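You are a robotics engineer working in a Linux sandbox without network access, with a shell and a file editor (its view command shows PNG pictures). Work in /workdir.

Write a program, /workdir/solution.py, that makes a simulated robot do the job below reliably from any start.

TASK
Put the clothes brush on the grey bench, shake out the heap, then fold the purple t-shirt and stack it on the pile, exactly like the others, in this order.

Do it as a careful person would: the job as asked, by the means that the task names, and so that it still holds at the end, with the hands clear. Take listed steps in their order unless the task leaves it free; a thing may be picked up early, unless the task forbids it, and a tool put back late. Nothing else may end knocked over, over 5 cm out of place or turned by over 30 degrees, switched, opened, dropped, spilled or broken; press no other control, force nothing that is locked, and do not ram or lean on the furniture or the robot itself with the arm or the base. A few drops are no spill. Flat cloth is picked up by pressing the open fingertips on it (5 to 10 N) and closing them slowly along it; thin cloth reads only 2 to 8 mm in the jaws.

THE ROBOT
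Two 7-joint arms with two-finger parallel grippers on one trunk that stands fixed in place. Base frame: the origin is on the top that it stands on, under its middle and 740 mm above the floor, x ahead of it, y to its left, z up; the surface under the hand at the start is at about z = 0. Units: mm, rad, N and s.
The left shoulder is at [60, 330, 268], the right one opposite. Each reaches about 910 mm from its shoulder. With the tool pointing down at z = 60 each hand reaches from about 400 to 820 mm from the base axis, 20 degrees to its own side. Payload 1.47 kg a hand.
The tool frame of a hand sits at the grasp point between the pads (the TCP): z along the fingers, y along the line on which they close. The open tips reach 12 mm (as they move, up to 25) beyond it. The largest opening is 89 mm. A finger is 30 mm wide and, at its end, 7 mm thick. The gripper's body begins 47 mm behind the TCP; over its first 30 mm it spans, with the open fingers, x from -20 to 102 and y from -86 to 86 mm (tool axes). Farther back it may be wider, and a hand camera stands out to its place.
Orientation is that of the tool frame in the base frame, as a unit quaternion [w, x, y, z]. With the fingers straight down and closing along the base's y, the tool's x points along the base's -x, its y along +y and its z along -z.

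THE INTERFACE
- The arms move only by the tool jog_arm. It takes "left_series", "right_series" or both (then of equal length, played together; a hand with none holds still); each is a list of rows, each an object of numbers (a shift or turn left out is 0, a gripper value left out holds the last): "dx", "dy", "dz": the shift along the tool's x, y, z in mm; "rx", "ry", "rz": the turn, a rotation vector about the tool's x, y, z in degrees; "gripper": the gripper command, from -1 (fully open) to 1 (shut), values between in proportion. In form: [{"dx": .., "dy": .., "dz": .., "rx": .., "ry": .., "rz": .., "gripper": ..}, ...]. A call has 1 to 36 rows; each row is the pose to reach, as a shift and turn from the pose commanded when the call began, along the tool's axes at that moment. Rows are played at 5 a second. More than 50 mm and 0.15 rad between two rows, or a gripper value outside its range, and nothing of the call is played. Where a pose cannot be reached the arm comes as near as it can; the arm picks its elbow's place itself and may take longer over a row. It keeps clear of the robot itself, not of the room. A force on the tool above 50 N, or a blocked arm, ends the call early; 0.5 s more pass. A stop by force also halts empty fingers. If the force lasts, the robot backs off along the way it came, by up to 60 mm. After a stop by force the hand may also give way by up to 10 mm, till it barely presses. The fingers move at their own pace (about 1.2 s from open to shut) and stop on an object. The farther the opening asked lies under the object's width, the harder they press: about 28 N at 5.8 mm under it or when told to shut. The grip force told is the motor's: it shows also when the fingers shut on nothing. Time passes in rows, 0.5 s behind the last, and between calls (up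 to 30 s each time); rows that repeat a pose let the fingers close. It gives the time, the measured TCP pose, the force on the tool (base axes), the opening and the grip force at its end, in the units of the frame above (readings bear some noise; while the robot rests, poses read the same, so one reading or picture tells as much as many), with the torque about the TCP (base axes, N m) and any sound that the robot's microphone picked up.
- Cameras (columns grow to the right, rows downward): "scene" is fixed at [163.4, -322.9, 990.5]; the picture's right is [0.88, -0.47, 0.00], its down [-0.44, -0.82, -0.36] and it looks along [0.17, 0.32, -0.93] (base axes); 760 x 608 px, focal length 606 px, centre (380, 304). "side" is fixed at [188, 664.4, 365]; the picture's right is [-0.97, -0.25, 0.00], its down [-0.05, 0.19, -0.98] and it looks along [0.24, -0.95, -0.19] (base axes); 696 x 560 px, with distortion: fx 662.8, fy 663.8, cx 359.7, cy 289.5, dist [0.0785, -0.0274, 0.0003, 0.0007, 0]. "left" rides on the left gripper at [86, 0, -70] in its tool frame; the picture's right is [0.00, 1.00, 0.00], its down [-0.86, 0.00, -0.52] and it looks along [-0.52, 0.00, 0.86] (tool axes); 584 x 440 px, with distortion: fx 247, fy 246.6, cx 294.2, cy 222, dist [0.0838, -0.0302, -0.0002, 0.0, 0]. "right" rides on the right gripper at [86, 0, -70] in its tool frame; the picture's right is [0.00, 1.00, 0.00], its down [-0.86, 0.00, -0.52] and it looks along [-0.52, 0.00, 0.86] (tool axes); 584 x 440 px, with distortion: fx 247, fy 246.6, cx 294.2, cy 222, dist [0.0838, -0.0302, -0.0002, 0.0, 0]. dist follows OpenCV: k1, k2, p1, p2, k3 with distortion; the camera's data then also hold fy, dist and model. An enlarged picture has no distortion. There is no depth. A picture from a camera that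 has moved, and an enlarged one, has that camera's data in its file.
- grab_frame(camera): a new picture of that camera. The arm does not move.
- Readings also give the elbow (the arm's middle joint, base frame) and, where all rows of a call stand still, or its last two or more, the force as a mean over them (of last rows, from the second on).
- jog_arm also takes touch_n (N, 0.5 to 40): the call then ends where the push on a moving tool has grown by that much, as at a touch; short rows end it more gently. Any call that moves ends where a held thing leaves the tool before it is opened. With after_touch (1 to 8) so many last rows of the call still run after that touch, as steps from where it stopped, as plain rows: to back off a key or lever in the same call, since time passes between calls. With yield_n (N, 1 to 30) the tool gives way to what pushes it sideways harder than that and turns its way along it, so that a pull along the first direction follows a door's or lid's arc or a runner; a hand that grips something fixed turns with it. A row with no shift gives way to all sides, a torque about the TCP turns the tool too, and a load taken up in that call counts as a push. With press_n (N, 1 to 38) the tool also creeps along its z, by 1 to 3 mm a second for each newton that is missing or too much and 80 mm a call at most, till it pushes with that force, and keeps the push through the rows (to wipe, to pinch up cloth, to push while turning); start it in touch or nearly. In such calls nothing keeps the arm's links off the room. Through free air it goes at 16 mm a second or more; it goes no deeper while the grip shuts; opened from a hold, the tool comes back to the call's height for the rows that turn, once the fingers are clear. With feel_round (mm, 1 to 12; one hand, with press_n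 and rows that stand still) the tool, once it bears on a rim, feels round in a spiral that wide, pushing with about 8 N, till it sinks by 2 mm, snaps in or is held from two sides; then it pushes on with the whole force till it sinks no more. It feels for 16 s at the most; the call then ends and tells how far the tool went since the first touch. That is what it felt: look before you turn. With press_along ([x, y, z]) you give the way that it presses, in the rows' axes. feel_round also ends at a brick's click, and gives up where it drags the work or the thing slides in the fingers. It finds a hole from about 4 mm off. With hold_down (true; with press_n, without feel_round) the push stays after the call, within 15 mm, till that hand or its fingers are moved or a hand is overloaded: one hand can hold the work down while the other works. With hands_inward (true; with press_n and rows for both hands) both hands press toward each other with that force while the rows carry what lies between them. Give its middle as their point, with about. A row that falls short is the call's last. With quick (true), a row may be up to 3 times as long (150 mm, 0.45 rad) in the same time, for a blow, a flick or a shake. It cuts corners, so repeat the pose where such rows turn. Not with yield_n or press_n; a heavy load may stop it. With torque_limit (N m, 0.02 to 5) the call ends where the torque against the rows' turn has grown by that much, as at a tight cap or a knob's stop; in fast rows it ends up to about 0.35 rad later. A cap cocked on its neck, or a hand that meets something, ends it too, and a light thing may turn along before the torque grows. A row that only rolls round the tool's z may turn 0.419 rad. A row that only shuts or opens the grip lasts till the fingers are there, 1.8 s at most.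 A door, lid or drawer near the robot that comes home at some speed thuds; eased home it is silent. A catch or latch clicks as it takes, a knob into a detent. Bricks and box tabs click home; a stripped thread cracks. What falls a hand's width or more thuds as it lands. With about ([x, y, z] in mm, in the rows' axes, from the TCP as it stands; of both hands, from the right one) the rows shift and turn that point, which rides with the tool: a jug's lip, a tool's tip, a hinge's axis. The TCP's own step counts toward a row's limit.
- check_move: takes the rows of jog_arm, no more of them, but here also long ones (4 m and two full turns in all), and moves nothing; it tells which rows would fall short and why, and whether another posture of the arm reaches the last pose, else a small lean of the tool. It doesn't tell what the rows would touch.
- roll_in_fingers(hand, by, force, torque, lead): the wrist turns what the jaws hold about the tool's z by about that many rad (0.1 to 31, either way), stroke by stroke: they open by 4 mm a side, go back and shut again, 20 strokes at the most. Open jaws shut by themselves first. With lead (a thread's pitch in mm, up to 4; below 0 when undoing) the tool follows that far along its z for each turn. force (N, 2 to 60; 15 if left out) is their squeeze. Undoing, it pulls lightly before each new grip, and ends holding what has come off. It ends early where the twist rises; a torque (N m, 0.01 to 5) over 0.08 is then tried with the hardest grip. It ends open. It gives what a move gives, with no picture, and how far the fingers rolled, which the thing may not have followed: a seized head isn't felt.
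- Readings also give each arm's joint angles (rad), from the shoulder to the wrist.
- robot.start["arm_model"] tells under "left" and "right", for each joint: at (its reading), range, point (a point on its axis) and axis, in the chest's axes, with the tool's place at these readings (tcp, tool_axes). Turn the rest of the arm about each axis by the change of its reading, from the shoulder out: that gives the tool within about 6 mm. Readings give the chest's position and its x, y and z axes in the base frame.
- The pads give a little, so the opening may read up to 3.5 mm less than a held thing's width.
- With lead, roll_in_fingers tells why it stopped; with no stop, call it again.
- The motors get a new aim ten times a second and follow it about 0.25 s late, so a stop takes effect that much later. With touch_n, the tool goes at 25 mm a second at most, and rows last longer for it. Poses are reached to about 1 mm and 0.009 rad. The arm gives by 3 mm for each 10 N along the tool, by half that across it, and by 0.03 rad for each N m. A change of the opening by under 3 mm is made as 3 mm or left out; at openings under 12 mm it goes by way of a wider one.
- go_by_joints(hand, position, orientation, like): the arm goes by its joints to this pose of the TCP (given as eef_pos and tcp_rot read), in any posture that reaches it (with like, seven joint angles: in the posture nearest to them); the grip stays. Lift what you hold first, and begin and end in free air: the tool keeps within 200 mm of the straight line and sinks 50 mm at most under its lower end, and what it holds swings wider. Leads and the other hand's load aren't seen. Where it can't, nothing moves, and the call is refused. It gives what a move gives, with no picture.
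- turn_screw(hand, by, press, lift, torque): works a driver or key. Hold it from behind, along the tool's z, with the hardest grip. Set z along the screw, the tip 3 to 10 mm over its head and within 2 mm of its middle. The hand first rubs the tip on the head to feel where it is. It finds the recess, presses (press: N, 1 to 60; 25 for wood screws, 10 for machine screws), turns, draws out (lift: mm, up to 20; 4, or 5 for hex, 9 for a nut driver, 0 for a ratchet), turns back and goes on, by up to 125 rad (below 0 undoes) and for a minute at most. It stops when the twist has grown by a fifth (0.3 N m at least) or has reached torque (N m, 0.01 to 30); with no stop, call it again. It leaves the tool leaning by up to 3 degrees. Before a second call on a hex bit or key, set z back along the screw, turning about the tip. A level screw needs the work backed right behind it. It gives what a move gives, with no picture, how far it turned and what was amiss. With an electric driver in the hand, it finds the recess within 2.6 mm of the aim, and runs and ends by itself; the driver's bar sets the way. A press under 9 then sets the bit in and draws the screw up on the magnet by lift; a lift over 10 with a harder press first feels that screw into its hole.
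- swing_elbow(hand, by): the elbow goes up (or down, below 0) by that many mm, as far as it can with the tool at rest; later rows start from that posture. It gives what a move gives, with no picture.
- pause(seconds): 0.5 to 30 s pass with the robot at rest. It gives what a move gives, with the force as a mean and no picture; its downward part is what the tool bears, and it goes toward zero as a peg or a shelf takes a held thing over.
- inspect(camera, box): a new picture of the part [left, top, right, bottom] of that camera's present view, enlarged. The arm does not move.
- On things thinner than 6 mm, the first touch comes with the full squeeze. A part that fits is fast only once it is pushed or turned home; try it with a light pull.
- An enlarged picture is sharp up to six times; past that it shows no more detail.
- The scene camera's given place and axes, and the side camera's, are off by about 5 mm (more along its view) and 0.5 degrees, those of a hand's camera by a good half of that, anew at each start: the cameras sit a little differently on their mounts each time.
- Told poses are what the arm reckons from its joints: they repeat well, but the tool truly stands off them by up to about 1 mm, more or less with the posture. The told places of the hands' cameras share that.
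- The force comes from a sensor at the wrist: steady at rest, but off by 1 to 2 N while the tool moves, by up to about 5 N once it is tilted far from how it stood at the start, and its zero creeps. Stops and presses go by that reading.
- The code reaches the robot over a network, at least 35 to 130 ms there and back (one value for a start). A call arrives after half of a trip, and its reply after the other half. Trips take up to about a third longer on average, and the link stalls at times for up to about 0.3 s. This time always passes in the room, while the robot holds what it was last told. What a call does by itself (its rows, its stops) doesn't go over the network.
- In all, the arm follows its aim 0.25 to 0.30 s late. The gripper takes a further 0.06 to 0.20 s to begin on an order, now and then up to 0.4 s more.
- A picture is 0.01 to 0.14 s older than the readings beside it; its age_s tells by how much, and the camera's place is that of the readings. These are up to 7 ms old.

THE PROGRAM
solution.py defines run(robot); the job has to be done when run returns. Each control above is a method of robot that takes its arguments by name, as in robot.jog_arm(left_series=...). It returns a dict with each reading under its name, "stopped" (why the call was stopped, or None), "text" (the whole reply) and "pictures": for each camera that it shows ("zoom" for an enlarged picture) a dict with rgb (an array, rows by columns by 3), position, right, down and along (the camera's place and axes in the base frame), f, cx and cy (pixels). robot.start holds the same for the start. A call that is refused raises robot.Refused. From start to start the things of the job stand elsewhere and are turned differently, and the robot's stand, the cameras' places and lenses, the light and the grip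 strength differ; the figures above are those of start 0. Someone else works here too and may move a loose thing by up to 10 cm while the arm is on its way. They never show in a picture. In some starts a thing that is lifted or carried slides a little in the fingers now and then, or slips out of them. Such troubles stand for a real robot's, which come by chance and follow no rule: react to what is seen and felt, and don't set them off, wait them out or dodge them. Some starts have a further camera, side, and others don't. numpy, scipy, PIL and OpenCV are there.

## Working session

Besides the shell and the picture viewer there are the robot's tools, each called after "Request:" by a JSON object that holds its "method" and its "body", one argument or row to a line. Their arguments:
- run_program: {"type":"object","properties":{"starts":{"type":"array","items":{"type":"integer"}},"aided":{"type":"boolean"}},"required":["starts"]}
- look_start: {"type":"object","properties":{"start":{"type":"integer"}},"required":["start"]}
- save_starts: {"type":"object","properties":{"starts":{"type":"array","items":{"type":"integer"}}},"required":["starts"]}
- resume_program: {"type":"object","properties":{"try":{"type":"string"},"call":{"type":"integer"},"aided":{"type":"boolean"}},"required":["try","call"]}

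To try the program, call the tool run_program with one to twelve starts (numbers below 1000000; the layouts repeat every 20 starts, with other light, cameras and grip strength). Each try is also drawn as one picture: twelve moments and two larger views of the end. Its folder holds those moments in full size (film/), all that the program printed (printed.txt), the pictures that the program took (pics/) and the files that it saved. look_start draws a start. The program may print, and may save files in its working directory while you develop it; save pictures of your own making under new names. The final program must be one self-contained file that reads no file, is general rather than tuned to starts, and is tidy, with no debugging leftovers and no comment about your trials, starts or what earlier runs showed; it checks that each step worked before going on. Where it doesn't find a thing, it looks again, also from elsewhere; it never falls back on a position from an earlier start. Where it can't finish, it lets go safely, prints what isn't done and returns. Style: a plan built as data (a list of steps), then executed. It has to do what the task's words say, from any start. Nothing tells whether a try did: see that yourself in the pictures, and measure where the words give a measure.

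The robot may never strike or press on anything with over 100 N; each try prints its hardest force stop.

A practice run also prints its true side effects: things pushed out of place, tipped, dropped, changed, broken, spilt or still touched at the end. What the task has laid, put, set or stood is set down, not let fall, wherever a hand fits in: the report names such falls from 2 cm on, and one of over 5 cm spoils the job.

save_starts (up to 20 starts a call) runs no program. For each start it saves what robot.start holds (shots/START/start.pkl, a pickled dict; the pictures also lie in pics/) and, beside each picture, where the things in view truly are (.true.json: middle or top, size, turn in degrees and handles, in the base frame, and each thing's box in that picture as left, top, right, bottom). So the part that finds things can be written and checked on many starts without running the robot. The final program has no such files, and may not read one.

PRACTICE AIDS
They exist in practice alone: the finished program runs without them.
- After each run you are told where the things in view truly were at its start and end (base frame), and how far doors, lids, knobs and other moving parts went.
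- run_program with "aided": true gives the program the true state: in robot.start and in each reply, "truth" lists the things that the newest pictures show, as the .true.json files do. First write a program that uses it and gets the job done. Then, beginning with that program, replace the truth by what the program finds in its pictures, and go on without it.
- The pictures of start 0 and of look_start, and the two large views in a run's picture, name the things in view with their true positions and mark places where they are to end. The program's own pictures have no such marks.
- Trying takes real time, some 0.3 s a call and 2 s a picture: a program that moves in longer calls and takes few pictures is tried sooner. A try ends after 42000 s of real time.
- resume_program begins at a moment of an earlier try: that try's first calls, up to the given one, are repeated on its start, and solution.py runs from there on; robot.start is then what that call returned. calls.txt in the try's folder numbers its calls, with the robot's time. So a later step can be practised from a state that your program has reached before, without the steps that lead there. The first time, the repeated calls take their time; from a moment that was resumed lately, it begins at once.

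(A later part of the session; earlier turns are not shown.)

```bash
cd /workdir; for s in 40 42 43 44 47 49 52 53 55 56 57 59; do echo == $s; awk '/===== fold the second/{p=1} /===== fold the hem/{p=0} p' runs/015_start$s/log.txt | grep -E "< second_fold|TRUE|press_n|check_shape|LENI|!!!" | cut -c1-300; done; ls runs/015_start52 | tr '\n' ' '
```

```text
== 40
 368.1 < second_fold ({left: ([625.7, 350.1], 90.0), right: ([593.1, -177.7], 90.0)}, [105.6, 68.0], [1.0, 0.0])
 378.7   jog 7 {press_n: 6}  | l [627, 353, 5, 90, 0] gap 3.9 g28.5 F[-1.5, -0.5, 6.2] e[266, 372, 479] q[-0.3, 0.6, 0.2, -0.2, 1.7] | r [595, -177, 5, 90, 0] gap 3.7 g28.3 F[-0.6, 1.2, 5.9] e[240, -230, 483] q[0.6, 0.6, -0.3, 0.3, -1.5]
 388.7 TRUE {centre: [406.0, 147.0], corners: [[284.0, 450.0], [260.0, -214.0], [534.0, -204.0], [516.0, 432.0]], top_z: 40.0, own_corners: [[473.0, -198.0], [358.0, -214.0], [469.0, 315.0], [482.0, 315.0]], lies_open: 0.5, neck: [388.0, 447.0]}
 388.7 > check_shape (Shirt, Box([395.0, 126.9], (686.0, 288.8), 90.7), (660, 284.0), (45, 24), 18) 
== 42
 440.1 < second_fold ({left: ([657.1, 354.3], 60.0), right: ([605.6, -142.8], 90.0)}, [113.7, 74.7], [1.0, -0.0])
 455.4   jog 8 {press_n: 6}  | l [658, 357, 9, 60, 8] gap 4.4 g6.6 F[-1.6, 0.5, 5.9] e[267, 357, 480] q[-0.2, 0.6, 0.1, -0.1, 1.1] | r [606, -141, 6, 90, 0] gap 3.6 g28.2 F[-1.3, 0.0, 5.0] e[259, -251, 475] q[0.4, 0.6, -0.1, 0.1, -1.3]
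 466.0 TRUE {centre: [411.0, 191.0], corners: [[267.0, 485.0], [270.0, -168.0], [546.0, -168.0], [530.0, 488.0]], top_z: 38.0, own_corners: [[469.0, -165.0], [353.0, -156.0], [450.0, 380.0], [528.0, 331.0]], lies_open: 0.5, neck: [421.0, 494.0]}
 466.0 > check_shape (Shirt, Box([403.1, 170.4], (683.0, 291.3), 89.3), (660, 284.0), (45, 24), 18) 
== 43
 724.7 < second_fold ({left: ([612.6, 395.6], 60.0), right: ([562.7, -129.2], 90.0)}, [108.9, 60.4], [1.0, -0.0])
 740.1   jog 9 {press_n: 6}  | l [615, 394, 7, 60, 10] gap 6.0 g14.2 F[-1.4, 0.2, 5.5] e[237, 394, 499] q[-0.4, 0.5, 0.3, -0.3, 1.2] | r [563, -128, 5, 90, 0] gap 4.0 g28.0 F[-2.4, 0.6, 6.4] e[219, -208, 488] q[0.8, 0.6, -0.4, 0.3, -1.4]
 751.5 TRUE {centre: [376.0, 213.0], corners: [[241.0, 508.0], [238.0, -143.0], [509.0, -146.0], [493.0, 502.0]], top_z: 50.0, own_corners: [[469.0, -151.0], [332.0, -118.0], [429.0, 405.0], [416.0, 358.0]], lies_open: 0.5, neck: [384.0, 509.0]}
 751.5 > check_shape (Shirt, Box([365.1, 189.5], (692.1, 283.5), 91.3), (660, 284.0), (45, 24), 18) 
== 44
== 47
 725.8 < second_fold ({left: ([550.9, 363.8], 60.0), right: ([510.5, -139.4], 90.0)}, [109.6, 63.8], [1.0, 0.0])
 740.7   jog 7 {press_n: 6}  | l [553, 363, 6, 60, 4] gap 6.5 g11.7 F[-2.2, -0.2, 6.5] e[212, 390, 517] q[-0.5, 0.4, 0.4, -0.4, 1.2] | r [510, -141, 5, 90, 0] gap 4.1 g23.7 F[-2.0, 0.7, 6.3] e[183, -211, 511] q[0.9, 0.5, -0.5, 0.4, -1.4]
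 760.4 TRUE {centre: [314.0, 196.0], corners: [[173.0, 479.0], [177.0, -169.0], [452.0, -161.0], [394.0, 510.0]], top_z: 58.0, own_corners: [[389.0, -148.0], [263.0, -151.0], [353.0, 383.0], [350.0, 339.0]], lies_open: 0.5, neck: [322.0, 495.0]}
 760.4 > check_shape (Shirt, Box([303.4, 171.6], (681.0, 287.0), 92.0), (660, 284.0), (45, 24), 18) 
== 49
 390.5 < second_fold ({left: ([599.1, 618.6], 120.0), right: ([545.2, 113.3], 90.0)}, [106.7, 42.1], [1.0, 0.0])
 401.1   jog 7 {press_n: 6}  | l [601, 618, 8, 120, 4] gap 7.0 g16.1 F[-3.0, -1.3, 6.2] e[247, 458, 461] q[-0.6, 0.7, 0.2, -0.2, 1.7] | r [547, 116, 7, 90, 1] gap 4.5 g27.9 F[-0.9, 0.0, 5.6] e[259, -163, 413] q[0.7, 0.9, 0.1, -0.1, -0.8]
 410.9 TRUE {centre: [370.0, 448.0], corners: [[231.0, 728.0], [230.0, 98.0], [493.0, 92.0], [484.0, 740.0]], top_z: 53.0, own_corners: [[484.0, 99.0], [297.0, 139.0], [413.0, 641.0], [418.0, 611.0]], lies_open: 0.5, neck: [368.0, 739.0]}
 410.9 > check_shape (Shirt, Box([364.3, 422.0], (669.6, 295.5), 92.0), (660, 284.0), (45, 24), 18) 
== 52
 343.3 < second_fold ({left: ([594.1, 288.0], 90.0), right: ([571.5, -228.8], 90.0)}, [106.0, 75.9], [1.0, 0.0])
 354.7   jog 7 {press_n: 6}  | l [596, 286, 6, 90, 2] gap 3.6 g27.9 F[0.5, 0.0, 4.7] e[245, 319, 501] q[0.1, 0.5, 0.0, -0.0, 1.7] | r [570, -228, 5, 90, 0] gap 4.4 g27.3 F[-2.1, 0.6, 6.1] e[238, -296, 505] q[0.2, 0.5, 0.0, 0.0, -1.4]
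 364.3 TRUE {centre: [373.0, 99.0], corners: [[231.0, 393.0], [250.0, -261.0], [496.0, -258.0], [491.0, 395.0]], top_z: 29.0, own_corners: [[441.0, -251.0], [289.0, -248.0], [425.0, 285.0], [501.0, 279.0]], lies_open: 0.5, neck: [370.0, 404.0]}
 364.3 > check_shape (Shirt, Box([364.7, 71.5], (685.2, 286.5), 90.8), (660, 284.0), (45, 24), 18) 
== 53
 365.1 < second_fold ({left: ([641.6, 405.9], 90.0), right: ([594.9, -109.7], 90.0)}, [107.3, 54.9], [1.0, 0.0])
 376.1   jog 7 {press_n: 6}  | l [644, 405, 6, 90, 1] gap 5.0 g27.9 F[0.9, -0.3, 6.3] e[274, 376, 470] q[-0.2, 0.7, 0.1, -0.1, 1.5] | r [595, -110, 5, 90, 0] gap 4.3 g28.0 F[-1.6, -0.1, 5.1] e[263, -261, 474] q[0.3, 0.6, 0.1, -0.1, -1.1]
 388.7 TRUE {centre: [400.0, 229.0], corners: [[273.0, 531.0], [254.0, -139.0], [553.0, -124.0], [532.0, 522.0]], top_z: 39.0, own_corners: [[506.0, -126.0], [314.0, -119.0], [434.0, 398.0], [470.0, 378.0]], lies_open: 0.6, neck: [399.0, 534.0]}
 388.7 > check_shape (Shirt, Box([400.8, 204.9], (682.3, 305.6), 91.5), (660, 284.0), (45, 24), 18) 
 715.8 < second_fold ({left: ([640.5, 418.9], 90.0), right: ([615.5, -97.3], 90.0)}, [125.1, 85.0], [1.0, 0.0])
 731.4   jog 7 {press_n: 6}  | l [642, 419, 4, 90, 1] gap 4.3 g5.7 F[-1.6, 0.0, 5.7] e[274, 382, 468] q[-0.3, 0.7, 0.1, -0.1, 1.5] | r [617, -93, 5, 90, 0] gap 3.6 g27.7 F[-1.8, 0.6, 5.7] e[259, -213, 455] q[0.6, 0.7, -0.2, 0.2, -1.3]
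 744.6 TRUE {centre: [404.0, 226.0], corners: [[261.0, 521.0], [275.0, -142.0], [545.0, -125.0], [502.0, 527.0]], top_z: 45.0, own_corners: [[463.0, -127.0], [345.0, -125.0], [460.0, 404.0], [475.0, 418.0]], lies_open: 0.5, neck: [395.0, 531.0]}
 744.6 > check_shape (Shirt, Box([396.0, 201.3], (683.7, 283.7), 92.5), (660, 284.0), (45, 24), 18) 
== 55
== 56
 708.0 < second_fold ({left: ([609.0, 628.7], 60.0), right: ([561.0, 136.3], 90.0)}, [104.8, 55.4], [1.0, 0.0])
 723.7   jog 8 {press_n: 6}  | l [610, 633, 7, 60, 8] gap 7.1 g14.6 F[-2.7, 1.6, 5.6] e[255, 443, 462] q[-0.5, 0.7, 0.0, -0.0, 0.6] | r [562, 140, 5, 90, 0] gap 3.9 g9.7 F[-0.1, 0.8, 6.0] e[257, -137, 380] q[0.8, 1.0, -0.1, 0.1, -0.8]
 733.3 TRUE {centre: [378.0, 467.0], corners: [[241.0, 765.0], [241.0, 109.0], [523.0, 107.0], [452.0, 781.0]], top_z: 50.0, own_corners: [[471.0, 107.0], [314.0, 131.0], [426.0, 651.0], [417.0, 613.0]], lies_open: 0.5, neck: [384.0, 772.0]}
 733.3 > check_shape (Shirt, Box([365.8, 442.2], (680.4, 293.8), 91.4), (660, 284.0), (45, 24), 18) 
== 57
 452.3 < second_fold ({left: ([623.6, 400.1], 90.0), right: ([607.3, -98.3], 90.0)}, [108.1, 70.6], [1.0, 0.0])
 462.0   jog 7 {press_n: 6}  | l [625, 400, 6, 90, 0] gap 4.4 g28.4 F[-0.6, -0.3, 6.0] e[259, 411, 474] q[-0.5, 0.6, 0.4, -0.4, 1.7] | r [610, -95, 5, 90, 0] gap 5.2 g17.8 F[-0.4, 0.8, 4.8] e[243, -187, 454] q[0.8, 0.7, -0.4, 0.4, -1.4]
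 477.2 TRUE {centre: [398.0, 219.0], corners: [[256.0, 511.0], [266.0, -142.0], [554.0, -135.0], [507.0, 507.0]], top_z: 46.0, own_corners: [[492.0, -135.0], [345.0, -130.0], [447.0, 394.0], [471.0, 367.0]], lies_open: 0.6, neck: [385.0, 524.0]}
 477.2 > check_shape (Shirt, Box([391.1, 198.6], (678.3, 299.5), 94.0), (660, 284.0), (45, 24), 18) 
== 59
 314.5 < second_fold ({left: ([640.8, 281.3], 90.0), right: ([580.3, -244.5], 90.0)}, [113.2, 58.3], [1.0, -0.0])
 325.5   jog 7 {press_n: 6}  | l [642, 281, 6, 90, 0] gap 3.6 g26.7 F[-0.7, -0.1, 6.5] e[281, 368, 464] q[-0.3, 0.7, 0.4, -0.4, 1.9] | r [581, -244, 5, 90, 0] gap 4.4 g27.2 F[-1.7, -0.2, 6.6] e[245, -320, 501] q[0.0, 0.5, 0.2, -0.1, -1.3]
 333.5 TRUE {centre: [406.0, 94.0], corners: [[263.0, 390.0], [275.0, -272.0], [532.0, -264.0], [518.0, 384.0]], top_z: 35.0, own_corners: [[493.0, -255.0], [374.0, -251.0], [463.0, 279.0], [491.0, 279.0]], lies_open: 0.5, neck: [390.0, 399.0]}
 333.5 > check_shape (Shirt, Box([395.4, 67.9], (685.6, 280.8), 90.5), (660, 284.0), (45, 24), 18) 
 632.0 < second_fold ({left: ([631.0, 289.8], 90.0), right: ([592.3, -230.0], 90.0)}, [114.5, 68.8], [1.0, 0.0])
 642.0   jog 7 {press_n: 6}  | l [632, 289, 5, 90, 0] gap 3.6 g27.2 F[-0.9, -0.3, 5.5] e[270, 312, 479] q[0.1, 0.6, -0.0, 0.0, 1.6] | r [592, -230, 6, 90, 0] gap 4.4 g27.2 F[-1.2, -0.8, 6.0] e[252, -314, 495] q[0.0, 0.5, 0.2, -0.1, -1.3]
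 650.0 TRUE {centre: [401.0, 100.0], corners: [[275.0, 405.0], [278.0, -262.0], [532.0, -247.0], [517.0, 386.0]], top_z: 45.0, own_corners: [[482.0, -241.0], [333.0, -255.0], [460.0, 253.0], [440.0, 252.0]], lies_open: 0.5, neck: [388.0, 399.0]}
 650.0 > check_shape (Shirt, Box([391.7, 75.9], (687.2, 283.0), 91.3), (660, 284.0), (45, 24), 18) 
calls.txt d01.png d02.png d03.png d04.png d05.png d06.png d07.png d08.png d09.png d10.png d11.png d12.png d13.png d14.png d15.png d16.png d17.png d18.png d19.png d20.png d21.png film film.png log.txt pics printed.txt s01.jpg s02.jpg s03.jpg s04.jpg s05.jpg s06.jpg s07.jpg s08.jpg s09.jpg s10.jpg s11.jpg s12.jpg s13.jpg s14.jpg s15.jpg s16.jpg s17.jpg s18.jpg s19.jpg s20.jpg s21.jpg s22.jpg s23.jpg solution.py 
```

```bash
cd /workdir/dev; cat ed.py; cat replay.py; cat mk.sh; sed -n 1,200p ../sim/mock.py | cut -c1-220
```

```text
class Ed:
    def __init__(s,f): s.f=f; s.s=open(f).read()
    def rep(s,a,b,n=1):
        assert s.s.count(a)==n,(s.s.count(a),a); s.s=s.s.replace(a,b); return s
    def between(s,a,b,new):
        i=s.s.index(a); j=s.s.index(b,i); s.s=s.s[:i]+new+s.s[j:]; return s
    def __enter__(s): return s
    def __exit__(s,t,*a):
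        if not t: open(s.f,'w').write(s.s)
# cases(run) -> dicts with shirt, hold, room, pile, truth, step, for each FIT of a run (cached Shirt objects)
from load import *
import ast,re,types
def _pics(d):
    T=[float(l.split()[1]) for l in open(d+'/calls.txt') if 'grab_frame' in l]
    fs=sorted((f for f in glob.glob(f'{d}/pics/*.png') if '/000_' not in f),key=lambda f:int(f.split('/')[-1].split('_')[0]))
    return [(t,f) for t,f in zip(T,fs) if 'left' in f or 'right' in f]
def cases(run,starts=None):
    for d in sorted(glob.glob(f'/workdir/runs/{run}_start*')):
        s=int(d.split('start')[-1])
        if starts and s not in starts: continue
        P=_pics(d); room=find_room(View([geo.loadpic(f) for _,f in P[:2]],0.,None)); hold=pile=true=None; last=0; step=lay=''
        links=pickle.load(open(d+'/links.pkl','rb')) if os.path.exists(d+'/links.pkl') else None
        for l in open(d+'/log.txt'):
            if not l.split() or not l.split()[0][0].isdigit(): continue
            t=float(l.split()[0])
            if '=====' in l: step=l.split('=====')[1].split('real')[0].strip()
            if '> lay_' in l: lay=l.split()[2]
            if '< find (' in l and l.strip().endswith('44.0)'):
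                v=ast.literal_eval(l.split('< find ')[1].replace('Box',''))[0]; pile=Box(np.array(v[0]),PACKET,v[2])
            if '> note_hold' in l:
                v=ast.literal_eval(l.split('note_hold ')[1].strip()); tr=np.array([v[2],0.]); sl=v[3] if len(v)>3 else 0.
                hold=Hold(np.array(v[0])-sl*tr+np.outer([1,-1],[0,v[1]/2]),tr,sl); last=t
            if '=====' in l and 'spread' in l: last=max(last,t-.1)
            if 'TRUE {' in l: true=ast.literal_eval(re.sub(r'(\w+):',r'"\1":',l.split('TRUE ')[1]))
            if ' FIT ' in l:
                n=int(l.split()[2]); key=f'/tmp/rp/{run}_{s}_{n}.pkl'; os.makedirs('/tmp/rp',exist_ok=True)
                if not os.path.exists(key):
                    idx=[i for i,(a,f) in enumerate(P) if last<a<t+.6]
                    v=View([{**geo.loadpic(P[i][1]),'links':links[i] if links else ()} for i in idx],5.,room)
                    v.light,v.tint,v.kind=v.light.astype('f2'),v.tint.astype('f2'),v.kind.astype('u1'); pickle.dump(v.__dict__|{'room':None},open(key,'wb'))
                v=View.__new__(View); v.__dict__=pickle.load(open(key,'rb')); v.room=room; v.light,v.tint=v.light.astype('f4'),v.tint.astype('f4'); last=t+.6
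                yield types.SimpleNamespace(s=s,n=n,t=t,view=v,hold=hold,room=room,pile=pile,true=true,step=step,lay=lay)
def job_for(c):
    j=Job.__new__(Job); j.room,j.pile,j.hold,j.corner=c.room,c.pile,c.hold,None
    j.lane=(c.pile.corners()[:,1].max()+10,c.room.left-5); j.hem_y=max(j.lane[0]+22,min(-130,c.room.left-650))
    j.fit=Fit.best(Shirt(c.view),c.hold); return j
def draw(c,j,marks=(),text=''):
    f=j.fit; im=rgb(c.view); im=np.clip(im*1.3,0,255).astype('u1')
    for part,col in ((f.main,(0,255,0)),(f.flap,(255,200,0))):
        for p in to_cells(part.place(SEAM)[f.flat(part)>0]): im[p[1],p[0]]=col
    for p,col in marks: cv2.circle(im,to_cells(p).tolist(),5,col,2)
    a,b=to_cells([130,j.hem_y-130]),to_cells([c.room.back+10,j.hem_y+720]); im=up(im[a[1]:b[1],a[0]:b[0]]); im=np.vstack([im,np.zeros((260-len(im),im.shape[1],3),'u1')])[:,:338].copy()
    cv2.putText(im,f'{c.s}-{c.n} {f.score:.0f} {text}',(2,254),0,.45,(0,255,255)); return im
#!/bin/bash
cd /workdir/dev; cat "$@" > ../solution.py; python3 -m py_compile ../solution.py
import sys,os,time,pickle,traceback
os.environ['OMP_NUM_THREADS']='1'; os.environ['OPENBLAS_NUM_THREADS']='1'
sys.path.insert(0,'/workdir/sim'); exec(open('/workdir/dev/load.py').read()); cv2.setNumThreads(1)
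from cloth import Cloth,K,f4
Rot=Rotation; unit=lambda a:np.array(a)/np.linalg.norm(a); exec(open('/workdir/dev/kin.py').read())
def heap(seed,c):
    fn=f'/workdir/sim/heap{seed}_{c}.npy'
    if not os.path.exists(fn):
        r=np.random.RandomState(seed); q=Cloth(c=c); q.X[:,1]-=300
        def go(ids,d,T):
            q.W[:]=1; q.W[ids]=0; q.V[ids,:3]=np.array(d)/T
            for _ in range(int(T*50)): q.advance(20)
        for k in range(2):
            ids=[r.randint(q.n)]; go(ids,[0,0,750],1.2); go(ids,[0,0,0],.4)
            for _ in range(4): go(ids,[*r.randn(2)*60,-170],.4)
            go([],[0,0,0],.6)
        np.save(fn,q.X)
    X=np.load(fn); X[:,:2]-=(X[:,:2].max(0)+X[:,:2].min(0))/2; return X
def col(t,l): return 150*np.exp(np.array([t[0]+.02,0,t[1]-.08])+l)
class Thing:
    def __init__(s,name,box,z,h): s.name,s.box,s.z,s.h=name,box,z,h
class Mock:
    class Refused(Exception): pass
    def __init__(s,no,seed=0,c=20,layers=99,fine=0):
        s.fine=fine; s.cc=c
        s.rnd=np.random.RandomState(seed*100+no); T=geo.truth(no); S=geo.start(no); s.layers=layers
        cx,cy=[t for n,t in T.items() if 'bench' in n][0]['top'][:2]; s.room=Room(cx-390,cx+400,cy-690,cy+690)
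        g=lambda k:[t for n,t in T.items() if k in n]
        p=g('pink')[0]; b=g('brush')[0]; t=g('tray')
        bx=lambda t,size,ref:Box(np.array(t['centre'][:2]),size,wrap(t.get('turn',t.get('turn_deg',0))+ref,0,180))
        s.pile=Thing('pile',Box(np.array(p['centre'][:2]),(372,286),wrap(p['yaw']+90,0,180)),0,44)
        s.brush=Thing('brush',Box(np.array(b['centre'][:2]),(126,42),b['yaw']),44,30)
        s.tray=Thing('tray',Box(np.array(t[0]['centre'][:2]) if t else np.array([cx+20,cy+520.]),(310,230),wrap(t[0]['yaw'],0,180) if t else 5),0,50); s.tray0=s.tray.box.middle.copy()
        s.c=Cloth(c=c); X=heap((no+seed*7)%20,23); X[:,:2]=turned(X[:,:2],s.rnd.uniform(0,360))
        lo,hi=s.pile.box.corners()[:,1].max(),s.tray.box.corners()[:,1].min()
        X[:,:2]+=[cx,(lo+hi)/2]; X[:,2]+=40; s.c.X[:]=X; s.c.wall,s.c.left=s.room.back,s.room.left
        s.p={h:np.array(S[h+'_eef_pos'],float) for h in HANDS}; s.R={h:Rotation.from_quat(np.roll(S[h+'_tcp_rot'],-1)) for h in HANDS}
        s.g=dict.fromkeys(HANDS,89.); s.aimg=dict(s.g); s.att={h:None for h in HANDS}; s.rigid={h:None for h in HANDS}; s.stop={h:0. for h in HANDS}
        s.scooping=False; s.final=dict(s.g); s.t=0; s.awake=0; s.still=0; s.film=[]; s.film3=[]; s.F={h:np.zeros(3) for h in HANDS}; s.warned={}; s.moved=False; s.npic=0; s.tag=''
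        s.err={h:(s.rnd.randn(3)*1.6,Rotation.from_rotvec(s.rnd.randn(3)*.003)) for h in HANDS}
        s.arm={h:Arm(S['arm_model'][h],np.array([0,0,268.])) for h in HANDS}; s.q={h:np.array(S[h+'_joint angles']) for h in HANDS}; s.swings=0
        s.obstacles(); s.idle(1); s.awake=0; s.still=99; s.start=dict(s.read(),arm_model=S['arm_model'])
    def obstacles(s):
        o=[]
        for t in (s.pile,s.tray):
            if t.z<50: o+=[[*t.box.middle,0,math.sin(math.radians(t.box.angle))],[t.box.size[0]/2-10,t.box.size[1]/2-10,t.z+t.h,10]]
        for h in HANDS: o+=[[*SHOULDER[h][:2],0,0],[0,0,330,65]]
        o+=[[0,0,0,0],[0,0,900,35]]
        s.c.OB=np.array(o,'f4')
    def tip(s,h): return s.p[h]+s.R[h].apply([0,0,TIP])
    def read(s,stopped=None):
        d=dict(clock=s.t,stopped=stopped,text='',pictures={})
        for h in HANDS:
            w=s.p[h]-s.R[h].apply([76,0,247])-SHOULDER[h]; l=length(w); up=np.array([0,0,1.])-w*w[2]/l/l
            d.update({h+'_eef_pos':s.p[h].tolist(),h+'_tcp_rot':np.roll(s.R[h].as_quat(),1).tolist(),h+'_finger_gap':round(s.g[h],1),h+'_force':s.F[h].round(1).tolist(),h+'_grip_force':28.*(s.g[h]>s.aimg[h]+.5),
                      h+'_joint angles':s.q[h].round(2).tolist(),h+'_elbow':s.arm[h].fk(s.q[h])[2][3]})
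        return d
    def warn(s,k,v):
        k=k.replace(' left',' L').replace(' right',' R')+'@'+s.tag[:9]
        if v<s.warned.get(k,(-1,))[0]: s.warned[k]=(round(float(v)),round(s.t))
    def joints(s):
        L={}
        for h in HANDS:
            s.q[h],err=s.arm[h].ik(s.p[h],s.R[h].as_matrix(),s.q[h]); s.warn('ik '+h,6-err*300); _,_,P,A=s.arm[h].fk(s.q[h])
            knee=P[4]+A[4]*((P[3]-P[4])@A[4]); ch=[P[1],P[3],knee,P[4],P[6],s.p[h]-s.R[h].apply([0,0,130])]; L[h]=l=np.vstack([np.linspace(a,b,8) for a,b in zip(ch,ch[1:])])
            s.warn('ARM-rightwall '+h,l[:,1].min()-85-s.room.right); s.warn('ARM-pole '+h,length(l[:,:2]).min()-55-40); s.warn('ARM-shelf '+h,np.maximum(s.room.back-300-l[:,0],715-l[:,2]).min()-52)
            s.warn('ARM-tray '+h,np.hypot(np.maximum(s.tray.box.distance(l[8:,:2]),0),np.maximum(l[8:,2]-s.tray.z-50,0)).min()-60 if s.rigid[h] is not s.tray else 0)
            s.warn('ARM-low '+h,l[:26,2].min()-230); s.warn('ARM-near '+h,length(P[4]-SHOULDER[h])-180)
            s.warn('ARM-limit '+h,np.degrees(np.minimum(s.q[h]-s.arm[h].range[:,0],s.arm[h].range[:,1]-s.q[h]).min())-6)
            s.warn('ARM-off '+h,200-abs((P[3]-SHOULDER[h])@unit(np.cross([0,0,1],P[4]-SHOULDER[h]))))
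            o=[x for x in HANDS if x!=h][0]; s.warn('ARM-foot '+h,np.hypot(length(l[:,:2]-SHOULDER[o][:2]),np.maximum(l[:,2]-300,0)).min()-125)
        s.warn('ARM-arms',apart(s.arm,s.q)-30)
    def swing_elbow(s,hand,by):
        h=hand; s.swings+=1; R=s.R[h].as_matrix()
        off=lambda q:(lambda P:abs((P[3]-SHOULDER[h])@unit(np.cross([0,0,1],P[4]-SHOULDER[h]))))(s.arm[h].fk(q)[2])
        for _ in range(60):
            c,C,P,A=s.arm[h].fk(s.q[h]); n=np.linalg.svd(np.vstack([np.cross(A,c-P).T/300,A.T]))[2][-1]
            k=np.argmin([off(s.q[h]+k*.05*n) for k in (-1,0,1)])-1
            if not k or off(s.q[h])<70: break
            s.q[h]=s.q[h]+k*.05*n; s.joints()
        s.idle(1); return s.read()
    def check(s):
        B={}; s.joints()
        for h in HANDS:
            w=s.p[h]-s.R[h].apply([0,0,247]); out=direction(outward(h,s.tip(h))); f=s.R[h].apply([0,0,1]); w=w-76*np.array([*(out*-f[2]),f[:2]@out])
            s.warn('reach '+h,649-length(w-SHOULDER[h]))
            b=B[h]=s.tip(h)+s.R[h].apply(HULL[:,:3]); r=HULL[:,3]
            s.warn('wall '+h,min((s.room.back-b[:,0]-r).min(),(b[:,1]-s.room.right-r).min()))
            s.warn('shelf '+h,(np.maximum(s.room.back-300-b[:,0],715-b[:,2])-r).min())
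            s.warn('floor '+h,(b[1:,2]-r[1:]).min())
            for o in HANDS: s.warn('base '+h,(np.hypot(length(b[:,:2]-SHOULDER[o][:2]),np.maximum(b[:,2]-330,0))-r-65).min())
            s.warn('pole '+h,(length(b[:,:2])-r-35).min())
            s.warn('roll '+h,170-abs(wrap(bearing(s.R[h].apply([1,0,0])) -bearing(out))) if f[2]<-.8 else 0)
            for t in (s.tray,s.pile):
                if s.rigid[h] is not t and 'tray' not in s.tag and 'room' not in s.tag and 'stack' not in s.tag: s.warn(t.name+' '+h,(np.hypot(np.maximum(t.box.distance(b[:,:2]),0),np.maximum(b[:,2]-t.z-t.h,0))-r*[.2,1,1
        T=s.tray.box
        for o in HANDS: s.warn('tray-base',T.distance(SHOULDER[o][:2])-65)
        s.warn('tray-wall',min(s.room.back-T.corners()[:,0].max(),T.corners()[:,1].min()-s.room.right)); s.warn('tray-pole',T.distance(np.zeros(2))-45)
        s.warn('hands',(length(B['left'][:,None]-B['right'][None])-HULL[:,3]-HULL[:,3:]).min()-15)
    def cloth(s,dt=.02):
        c=s.c; c.W[:]=1; held=False
        for h in HANDS:
            if s.att[h]:
                ids,loc,side,g0=s.att[h]; q=loc.copy(); k=min(1,s.g[h]/g0); q[:,1]=side*(s.g[h]/2-1)+(loc[:,1]-side*g0/2)*k; 
                c.W[ids]=0; c.V[ids,:3]=(s.tip(h)+s.R[h].apply(q)-c.X[ids,:3])/dt; held|=np.abs(c.V[ids]).max()>1
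        if held: s.still=0
        if c.X[:,2].max()<-100: s.still=99
        if s.still<15:
            c.advance(20); s.awake+=dt; s.moved=True; s.still=s.still+1 if np.percentile(np.abs(c.V[:,:3]).max(1),99)<12 else 0
            for h in HANDS: s.F[h]=.7*s.F[h]+.3*(c.F[s.att[h][0],:3].sum(0) if s.att[h] else 0)
            m=c.X[:,2]>-5
            s.warn('cloth on tray',(np.maximum(s.tray.box.distance(c.X[:,:2]),c.X[:,2]-s.tray.z-s.tray.h)-3).min())
        s.t+=dt
    def idle(s,T):
        for _ in range(int(T*50)): s.fingers(); s.cloth()
    def top(s,h,xy=None):
        t=s.tip(h); z=44. if s.pile.box.distance(t[:2])<0 else 0.; q=s.R[h].inv().apply(s.c.X[:,:3]-t)
        m=(np.abs(q[:,0])<22)&(np.abs(np.abs(q[:,1])-s.g[h]/2)<12)
        return z,m,q
    def fingers(s):
        for h in HANDS:
            g,a=s.g[h],s.aimg[h]
            if a<g and s.final[h]<5 and not s.att[h] and not s.rigid[h] and g>20:
                t=s.tip(h); s.stop[h]=0
                if s.brush.box.distance(t[:2])<-8 and t[2]<s.brush.z+25: s.rigid[h]=s.brush; s.stop[h]=39
                elif abs(s.tray.box.distance(t[:2]))<18 and t[2]<s.tray.z+40: s.rigid[h]=s.tray; s.stop[h]=2.8
                else:
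                    z,m,q=s.top(h); deep=25 if s.scooping else 9; m&=q[:,2]<deep
                    if m.any():
                        ids=np.nonzero(m)[0]; side=np.sign(q[ids,1])
                        if len(set(side))==1:
                            far=np.nonzero((np.abs(q[:,0])<22)&(q[:,1]*-side[0]>0)&(np.abs(q[:,1])<g/2)&(q[:,2]<deep))[0]; q[far,1]=-side[0]*g/2; ids=np.r_[ids,far]; side=np.sign(q[ids,1])
                        s.att[h]=(ids,q[ids],side,g); s.stop[h]=min(2+len(ids)*.35,12)
                if s.rigid[h]: r=s.rigid[h]; r.rel=(s.R[h].inv().apply([*(r.box.middle-t[:2]),r.z-t[2]]),r.box.angle-bearing(s.R[h].apply([0,1,0])))
            if a>g+.01 and g>s.stop[h]+3:
                if s.att[h]: s.att[h]=None; s.still=0; s.F[h]*=0
                if s.rigid[h]: r=s.rigid[h]; r.z=44. if s.pile.box.distance(r.box.middle)<0 else 0.; r.box.angle=wrap(r.box.angle,0,180); s.rigid[h]=None; s.obstacles()
                s.stop[h]=0
            s.g[h]=max(g+np.clip(a-g,-1.5,1.5),min(s.stop[h],g))
            if r:=s.rigid[h]:
                q=s.tip(h)+s.R[h].apply(r.rel[0]); r.box.middle=q[:2]; r.z=q[2]; r.box.angle=r.rel[1]+bearing(s.R[h].apply([0,1,0]))
                if r is s.tray: s.obstacles()
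    def jog_arm(s,left_series=None,right_series=None,quick=False,touch_n=None,press_n=None):
        ser={h:x for h,x in zip(HANDS,(left_series,right_series)) if x}; n={len(x) for x in ser.values()}
        if len(n)>1 or not 1<=min(n)<=36 or (quick and press_n): raise s.Refused('rows')
        n=min(n); P={};Q={};G={}; dur=np.full(n,.2)
        for h,x in ser.items():
            a=np.array([[0]*6+[1-2*s.aimg[h]/89]]+[[r[k] for k in('dx','dy','dz','rx','ry','rz','gripper')] for r in x]); r=Rotation.from_rotvec(a[:,3:6],degrees=True)
            d=length(np.diff(a[:,:3],axis=0)); w=(r[:-1].inv()*r[1:]).magnitude()
            if d.max()>50*(1+2*quick) or w.max()>.15*(1+2*quick) or np.abs(a[:,6]).max()>1: raise s.Refused(f'row too long {d.max():.0f} {w.max():.2f}')
            P[h]=s.p[h]+s.R[h].apply(a[:,:3]); Q[h]=s.R[h]*r; G[h]=(1-a[:,6])*44.5; s.final[h]=G[h][-1]; s.scooping=not press_n
            if touch_n: dur=np.maximum(dur,d/25)
            dur=np.maximum(dur,np.where((d<.5)&(np.abs(np.diff(G[h]))>12),np.abs(np.diff(G[h]))/74+.2,0))
            if press_n:
                z,m,q=s.top(h); t=s.tip(h); z+=min(1+m.sum()*.5,max(s.c.X[m,2].max()-z,0)*.6+1) if m.any() else 0
                z=t[2]-3 if n==5 and G[h][-1]>5 else z; s.warn('press start '+h,22-(t[2]-z)); P[h][1:,2]-=min(t[2]-z,22); dur[0]=1.5
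        T=np.r_[0,np.cumsum(dur)]; sl={h:Slerp(T,Q[h]) for h in ser}; F0={h:s.F[h].copy() for h in HANDS}; why=None; end=T[-1]; t=0; u=np.zeros(2); cut=1e9
        while t<end+.5:
            t+=.02; 
            for h in ser:
                ta=min(max(t-.13,0),end,cut); k=.14 if t<end+.4 else .6
                s.p[h]=s.p[h]+k*(np.array([np.interp(ta,T,x) for x in P[h].T])-s.p[h]); s.R[h]=s.R[h]*Rotation.from_rotvec(k*(s.R[h].inv()*sl[h](ta)).as_rotvec())
                s.aimg[h]=G[h][min(np.searchsorted(T,max(t-.1,1e-3)),n)]
                r=s.rigid[h]; hit=r and r.z<(44 if s.pile.box.distance(r.box.middle)<0 else 0)-.5
                hit=hit or (touch_n and s.tip(h)[2]<(44 if s.pile.box.distance(s.tip(h)[:2])<0 else 0))
                if touch_n and all(s.att.values()):
                    a,b=(s.att[k][0] for k in HANDS); hit=hit or (length(s.c.X[a,None,:3]-s.c.X[None,b,:3])-length(s.c.U[a,None]-s.c.U[None,b])).max()>4
                if touch_n and not why and (hit or length(s.F[h]-F0[h])>touch_n): why='touch'; end=min(t,end); cut=ta
                if length(s.F[h])>15: s.warn('pull '+h,-length(s.F[h]))
            s.fingers(); s.cloth()
            if round(t*50)%10==0: s.check()
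            if s.fine and round(t*50)%s.fine==0: s.snap()
        s.idle(.14); s.snap(); return s.read(why)
    def go_by_joints(s,hand,position,orientation,like):
        h=hand; R=Rotation.from_quat(np.roll(orientation,-1)); q0=s.q[h]; q1=s.arm[h].ik(np.array(position),R.as_matrix(),like)[0]; s.swings+=1; p0=s.p[h]
        for q in np.linspace(q0,q1,10):
            c,C,_,_=s.arm[h].fk(q); s.q[h]=q; s.p[h]=c; s.R[h]=Rotation.from_matrix(C)
            if s.t>7: s.check(); s.warn('stray '+h,(20 if len(DBG['job'].arms.holding)==2 else 45)-length(c-p0))
        s.p[h]=np.array(position); s.R[h]=R; s.idle(2); return s.read()
    def pause(s,seconds): s.idle(seconds); return s.read()
    def grab_frame(s,camera):
        s.idle(.3); s.npic+=1; h=camera; R=s.R[h]; ax=np.array([[0,1,0],[-.857,0,-.515],[-.515,0,.857]]); told=R.apply(ax); pos=s.p[h]+R.apply([86,0,-70])
        A=(R*s.err[h][1]).apply(ax); E=pos+R.apply(s.err[h][0]); w,hh,f=584,440,247.
        u,v=np.meshgrid(np.arange(w,dtype='f4'),np.arange(hh,dtype='f4')); d=np.dstack([(u-294)/f,(v-222)/f,np.ones_like(u)])@A.astype('f4')
        k=np.where(d[...,2]<-.01,-E[2]/np.minimum(d[...,2],-.01),1e4); x,y=E[0]+k*d[...,0],E[1]+k*d[...,1]; r=s.room
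        im=np.empty((hh,w,3),'f4'); im[:]=col((0,0),0); im[(x<r.near)|(y>r.left)]=col((.1,-.2),-.6); im[(x>r.back-3)]=col((0,0),-1); im[(x>r.back+6)|((y<r.right)&(x>r.near))]=col((.03,-.05),.25)
        Z=np.where((x>r.near)&(y<r.left),k+2,1e4).astype('f4'); O=np.zeros((hh,w,4),'f4')
        def S(X): q=(X-E)@A.T; return f4(np.c_[294+f*q[:,0]/q[:,2],222+f*q[:,1]/q[:,2],q[:,2]])
        for t,name,sz in ((s.pile,'pile',(340,276)),(s.tray,'tray',None),(s.brush,'brush',None)):
            b=Box(t.box.at(0),sz,t.box.angle) if sz else t.box; gx,gy=np.meshgrid(np.linspace(-.5,.5,7),np.linspace(-.5,.5,7))
            X=np.c_[b.middle+turned(np.c_[gx.ravel()*b.size[0],gy.ravel()*b.size[1]],b.angle),np.full(49,t.z+t.h)]; i=np.array([a*7+c for a in range(6) for c in range(6)])
            Z0=Z.copy(); K['raster'](72,np.r_[np.c_[i,i+1,i+7],np.c_[i+1,i+8,i+7]].astype('i4').copy(),S(X),f4(X),w,hh,Z,O); im[Z<Z0]=col(COLOURS[name],-.3)
        c=s.c; Z0=Z.copy(); K['raster'](len(c.T),c.T,S(c.X[:,:3]),f4(np.c_[c.U,np.abs(c.N[:,2])]),w,hh,Z,O); m=Z<Z0; o=O[m]
        pr=(o[:,3]>0)&((((np.abs(o[:,0])-52)/42)**2+((o[:,1]-208)/30)**2<1)|((np.abs(o[:,0])<95)&(np.abs(o[:,1]-186)<4)))
        im[m]=np.where(pr[:,None],col((.09,.33),-1.3),col(COLOURS['shirt'],-.7))*(.7+.3*o[:,2:3])
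        im=np.clip(cv2.GaussianBlur(im,(0,0),.6)+s.rnd.randn(hh,w,3)*2,0,255).astype('u1')
        d=s.read(); d['pictures']={h:dict(rgb=im,position=pos,right=told[0],down=told[1],along=told[2],f=f,cx=294,cy=222)}; return d
    def draw(s,res=5.):
        r=s.room; y0=s.pile.box.middle[1]-200; c=s.c; X=c.X.copy(); N=c.N.copy()
        c.X[:,0],c.X[:,1]=-X[:,1],X[:,0]; bx=(-r.left-60,-r.left+1240,r.near-10,r.back+20); a=c.view((0,1,2),bx,res)
```

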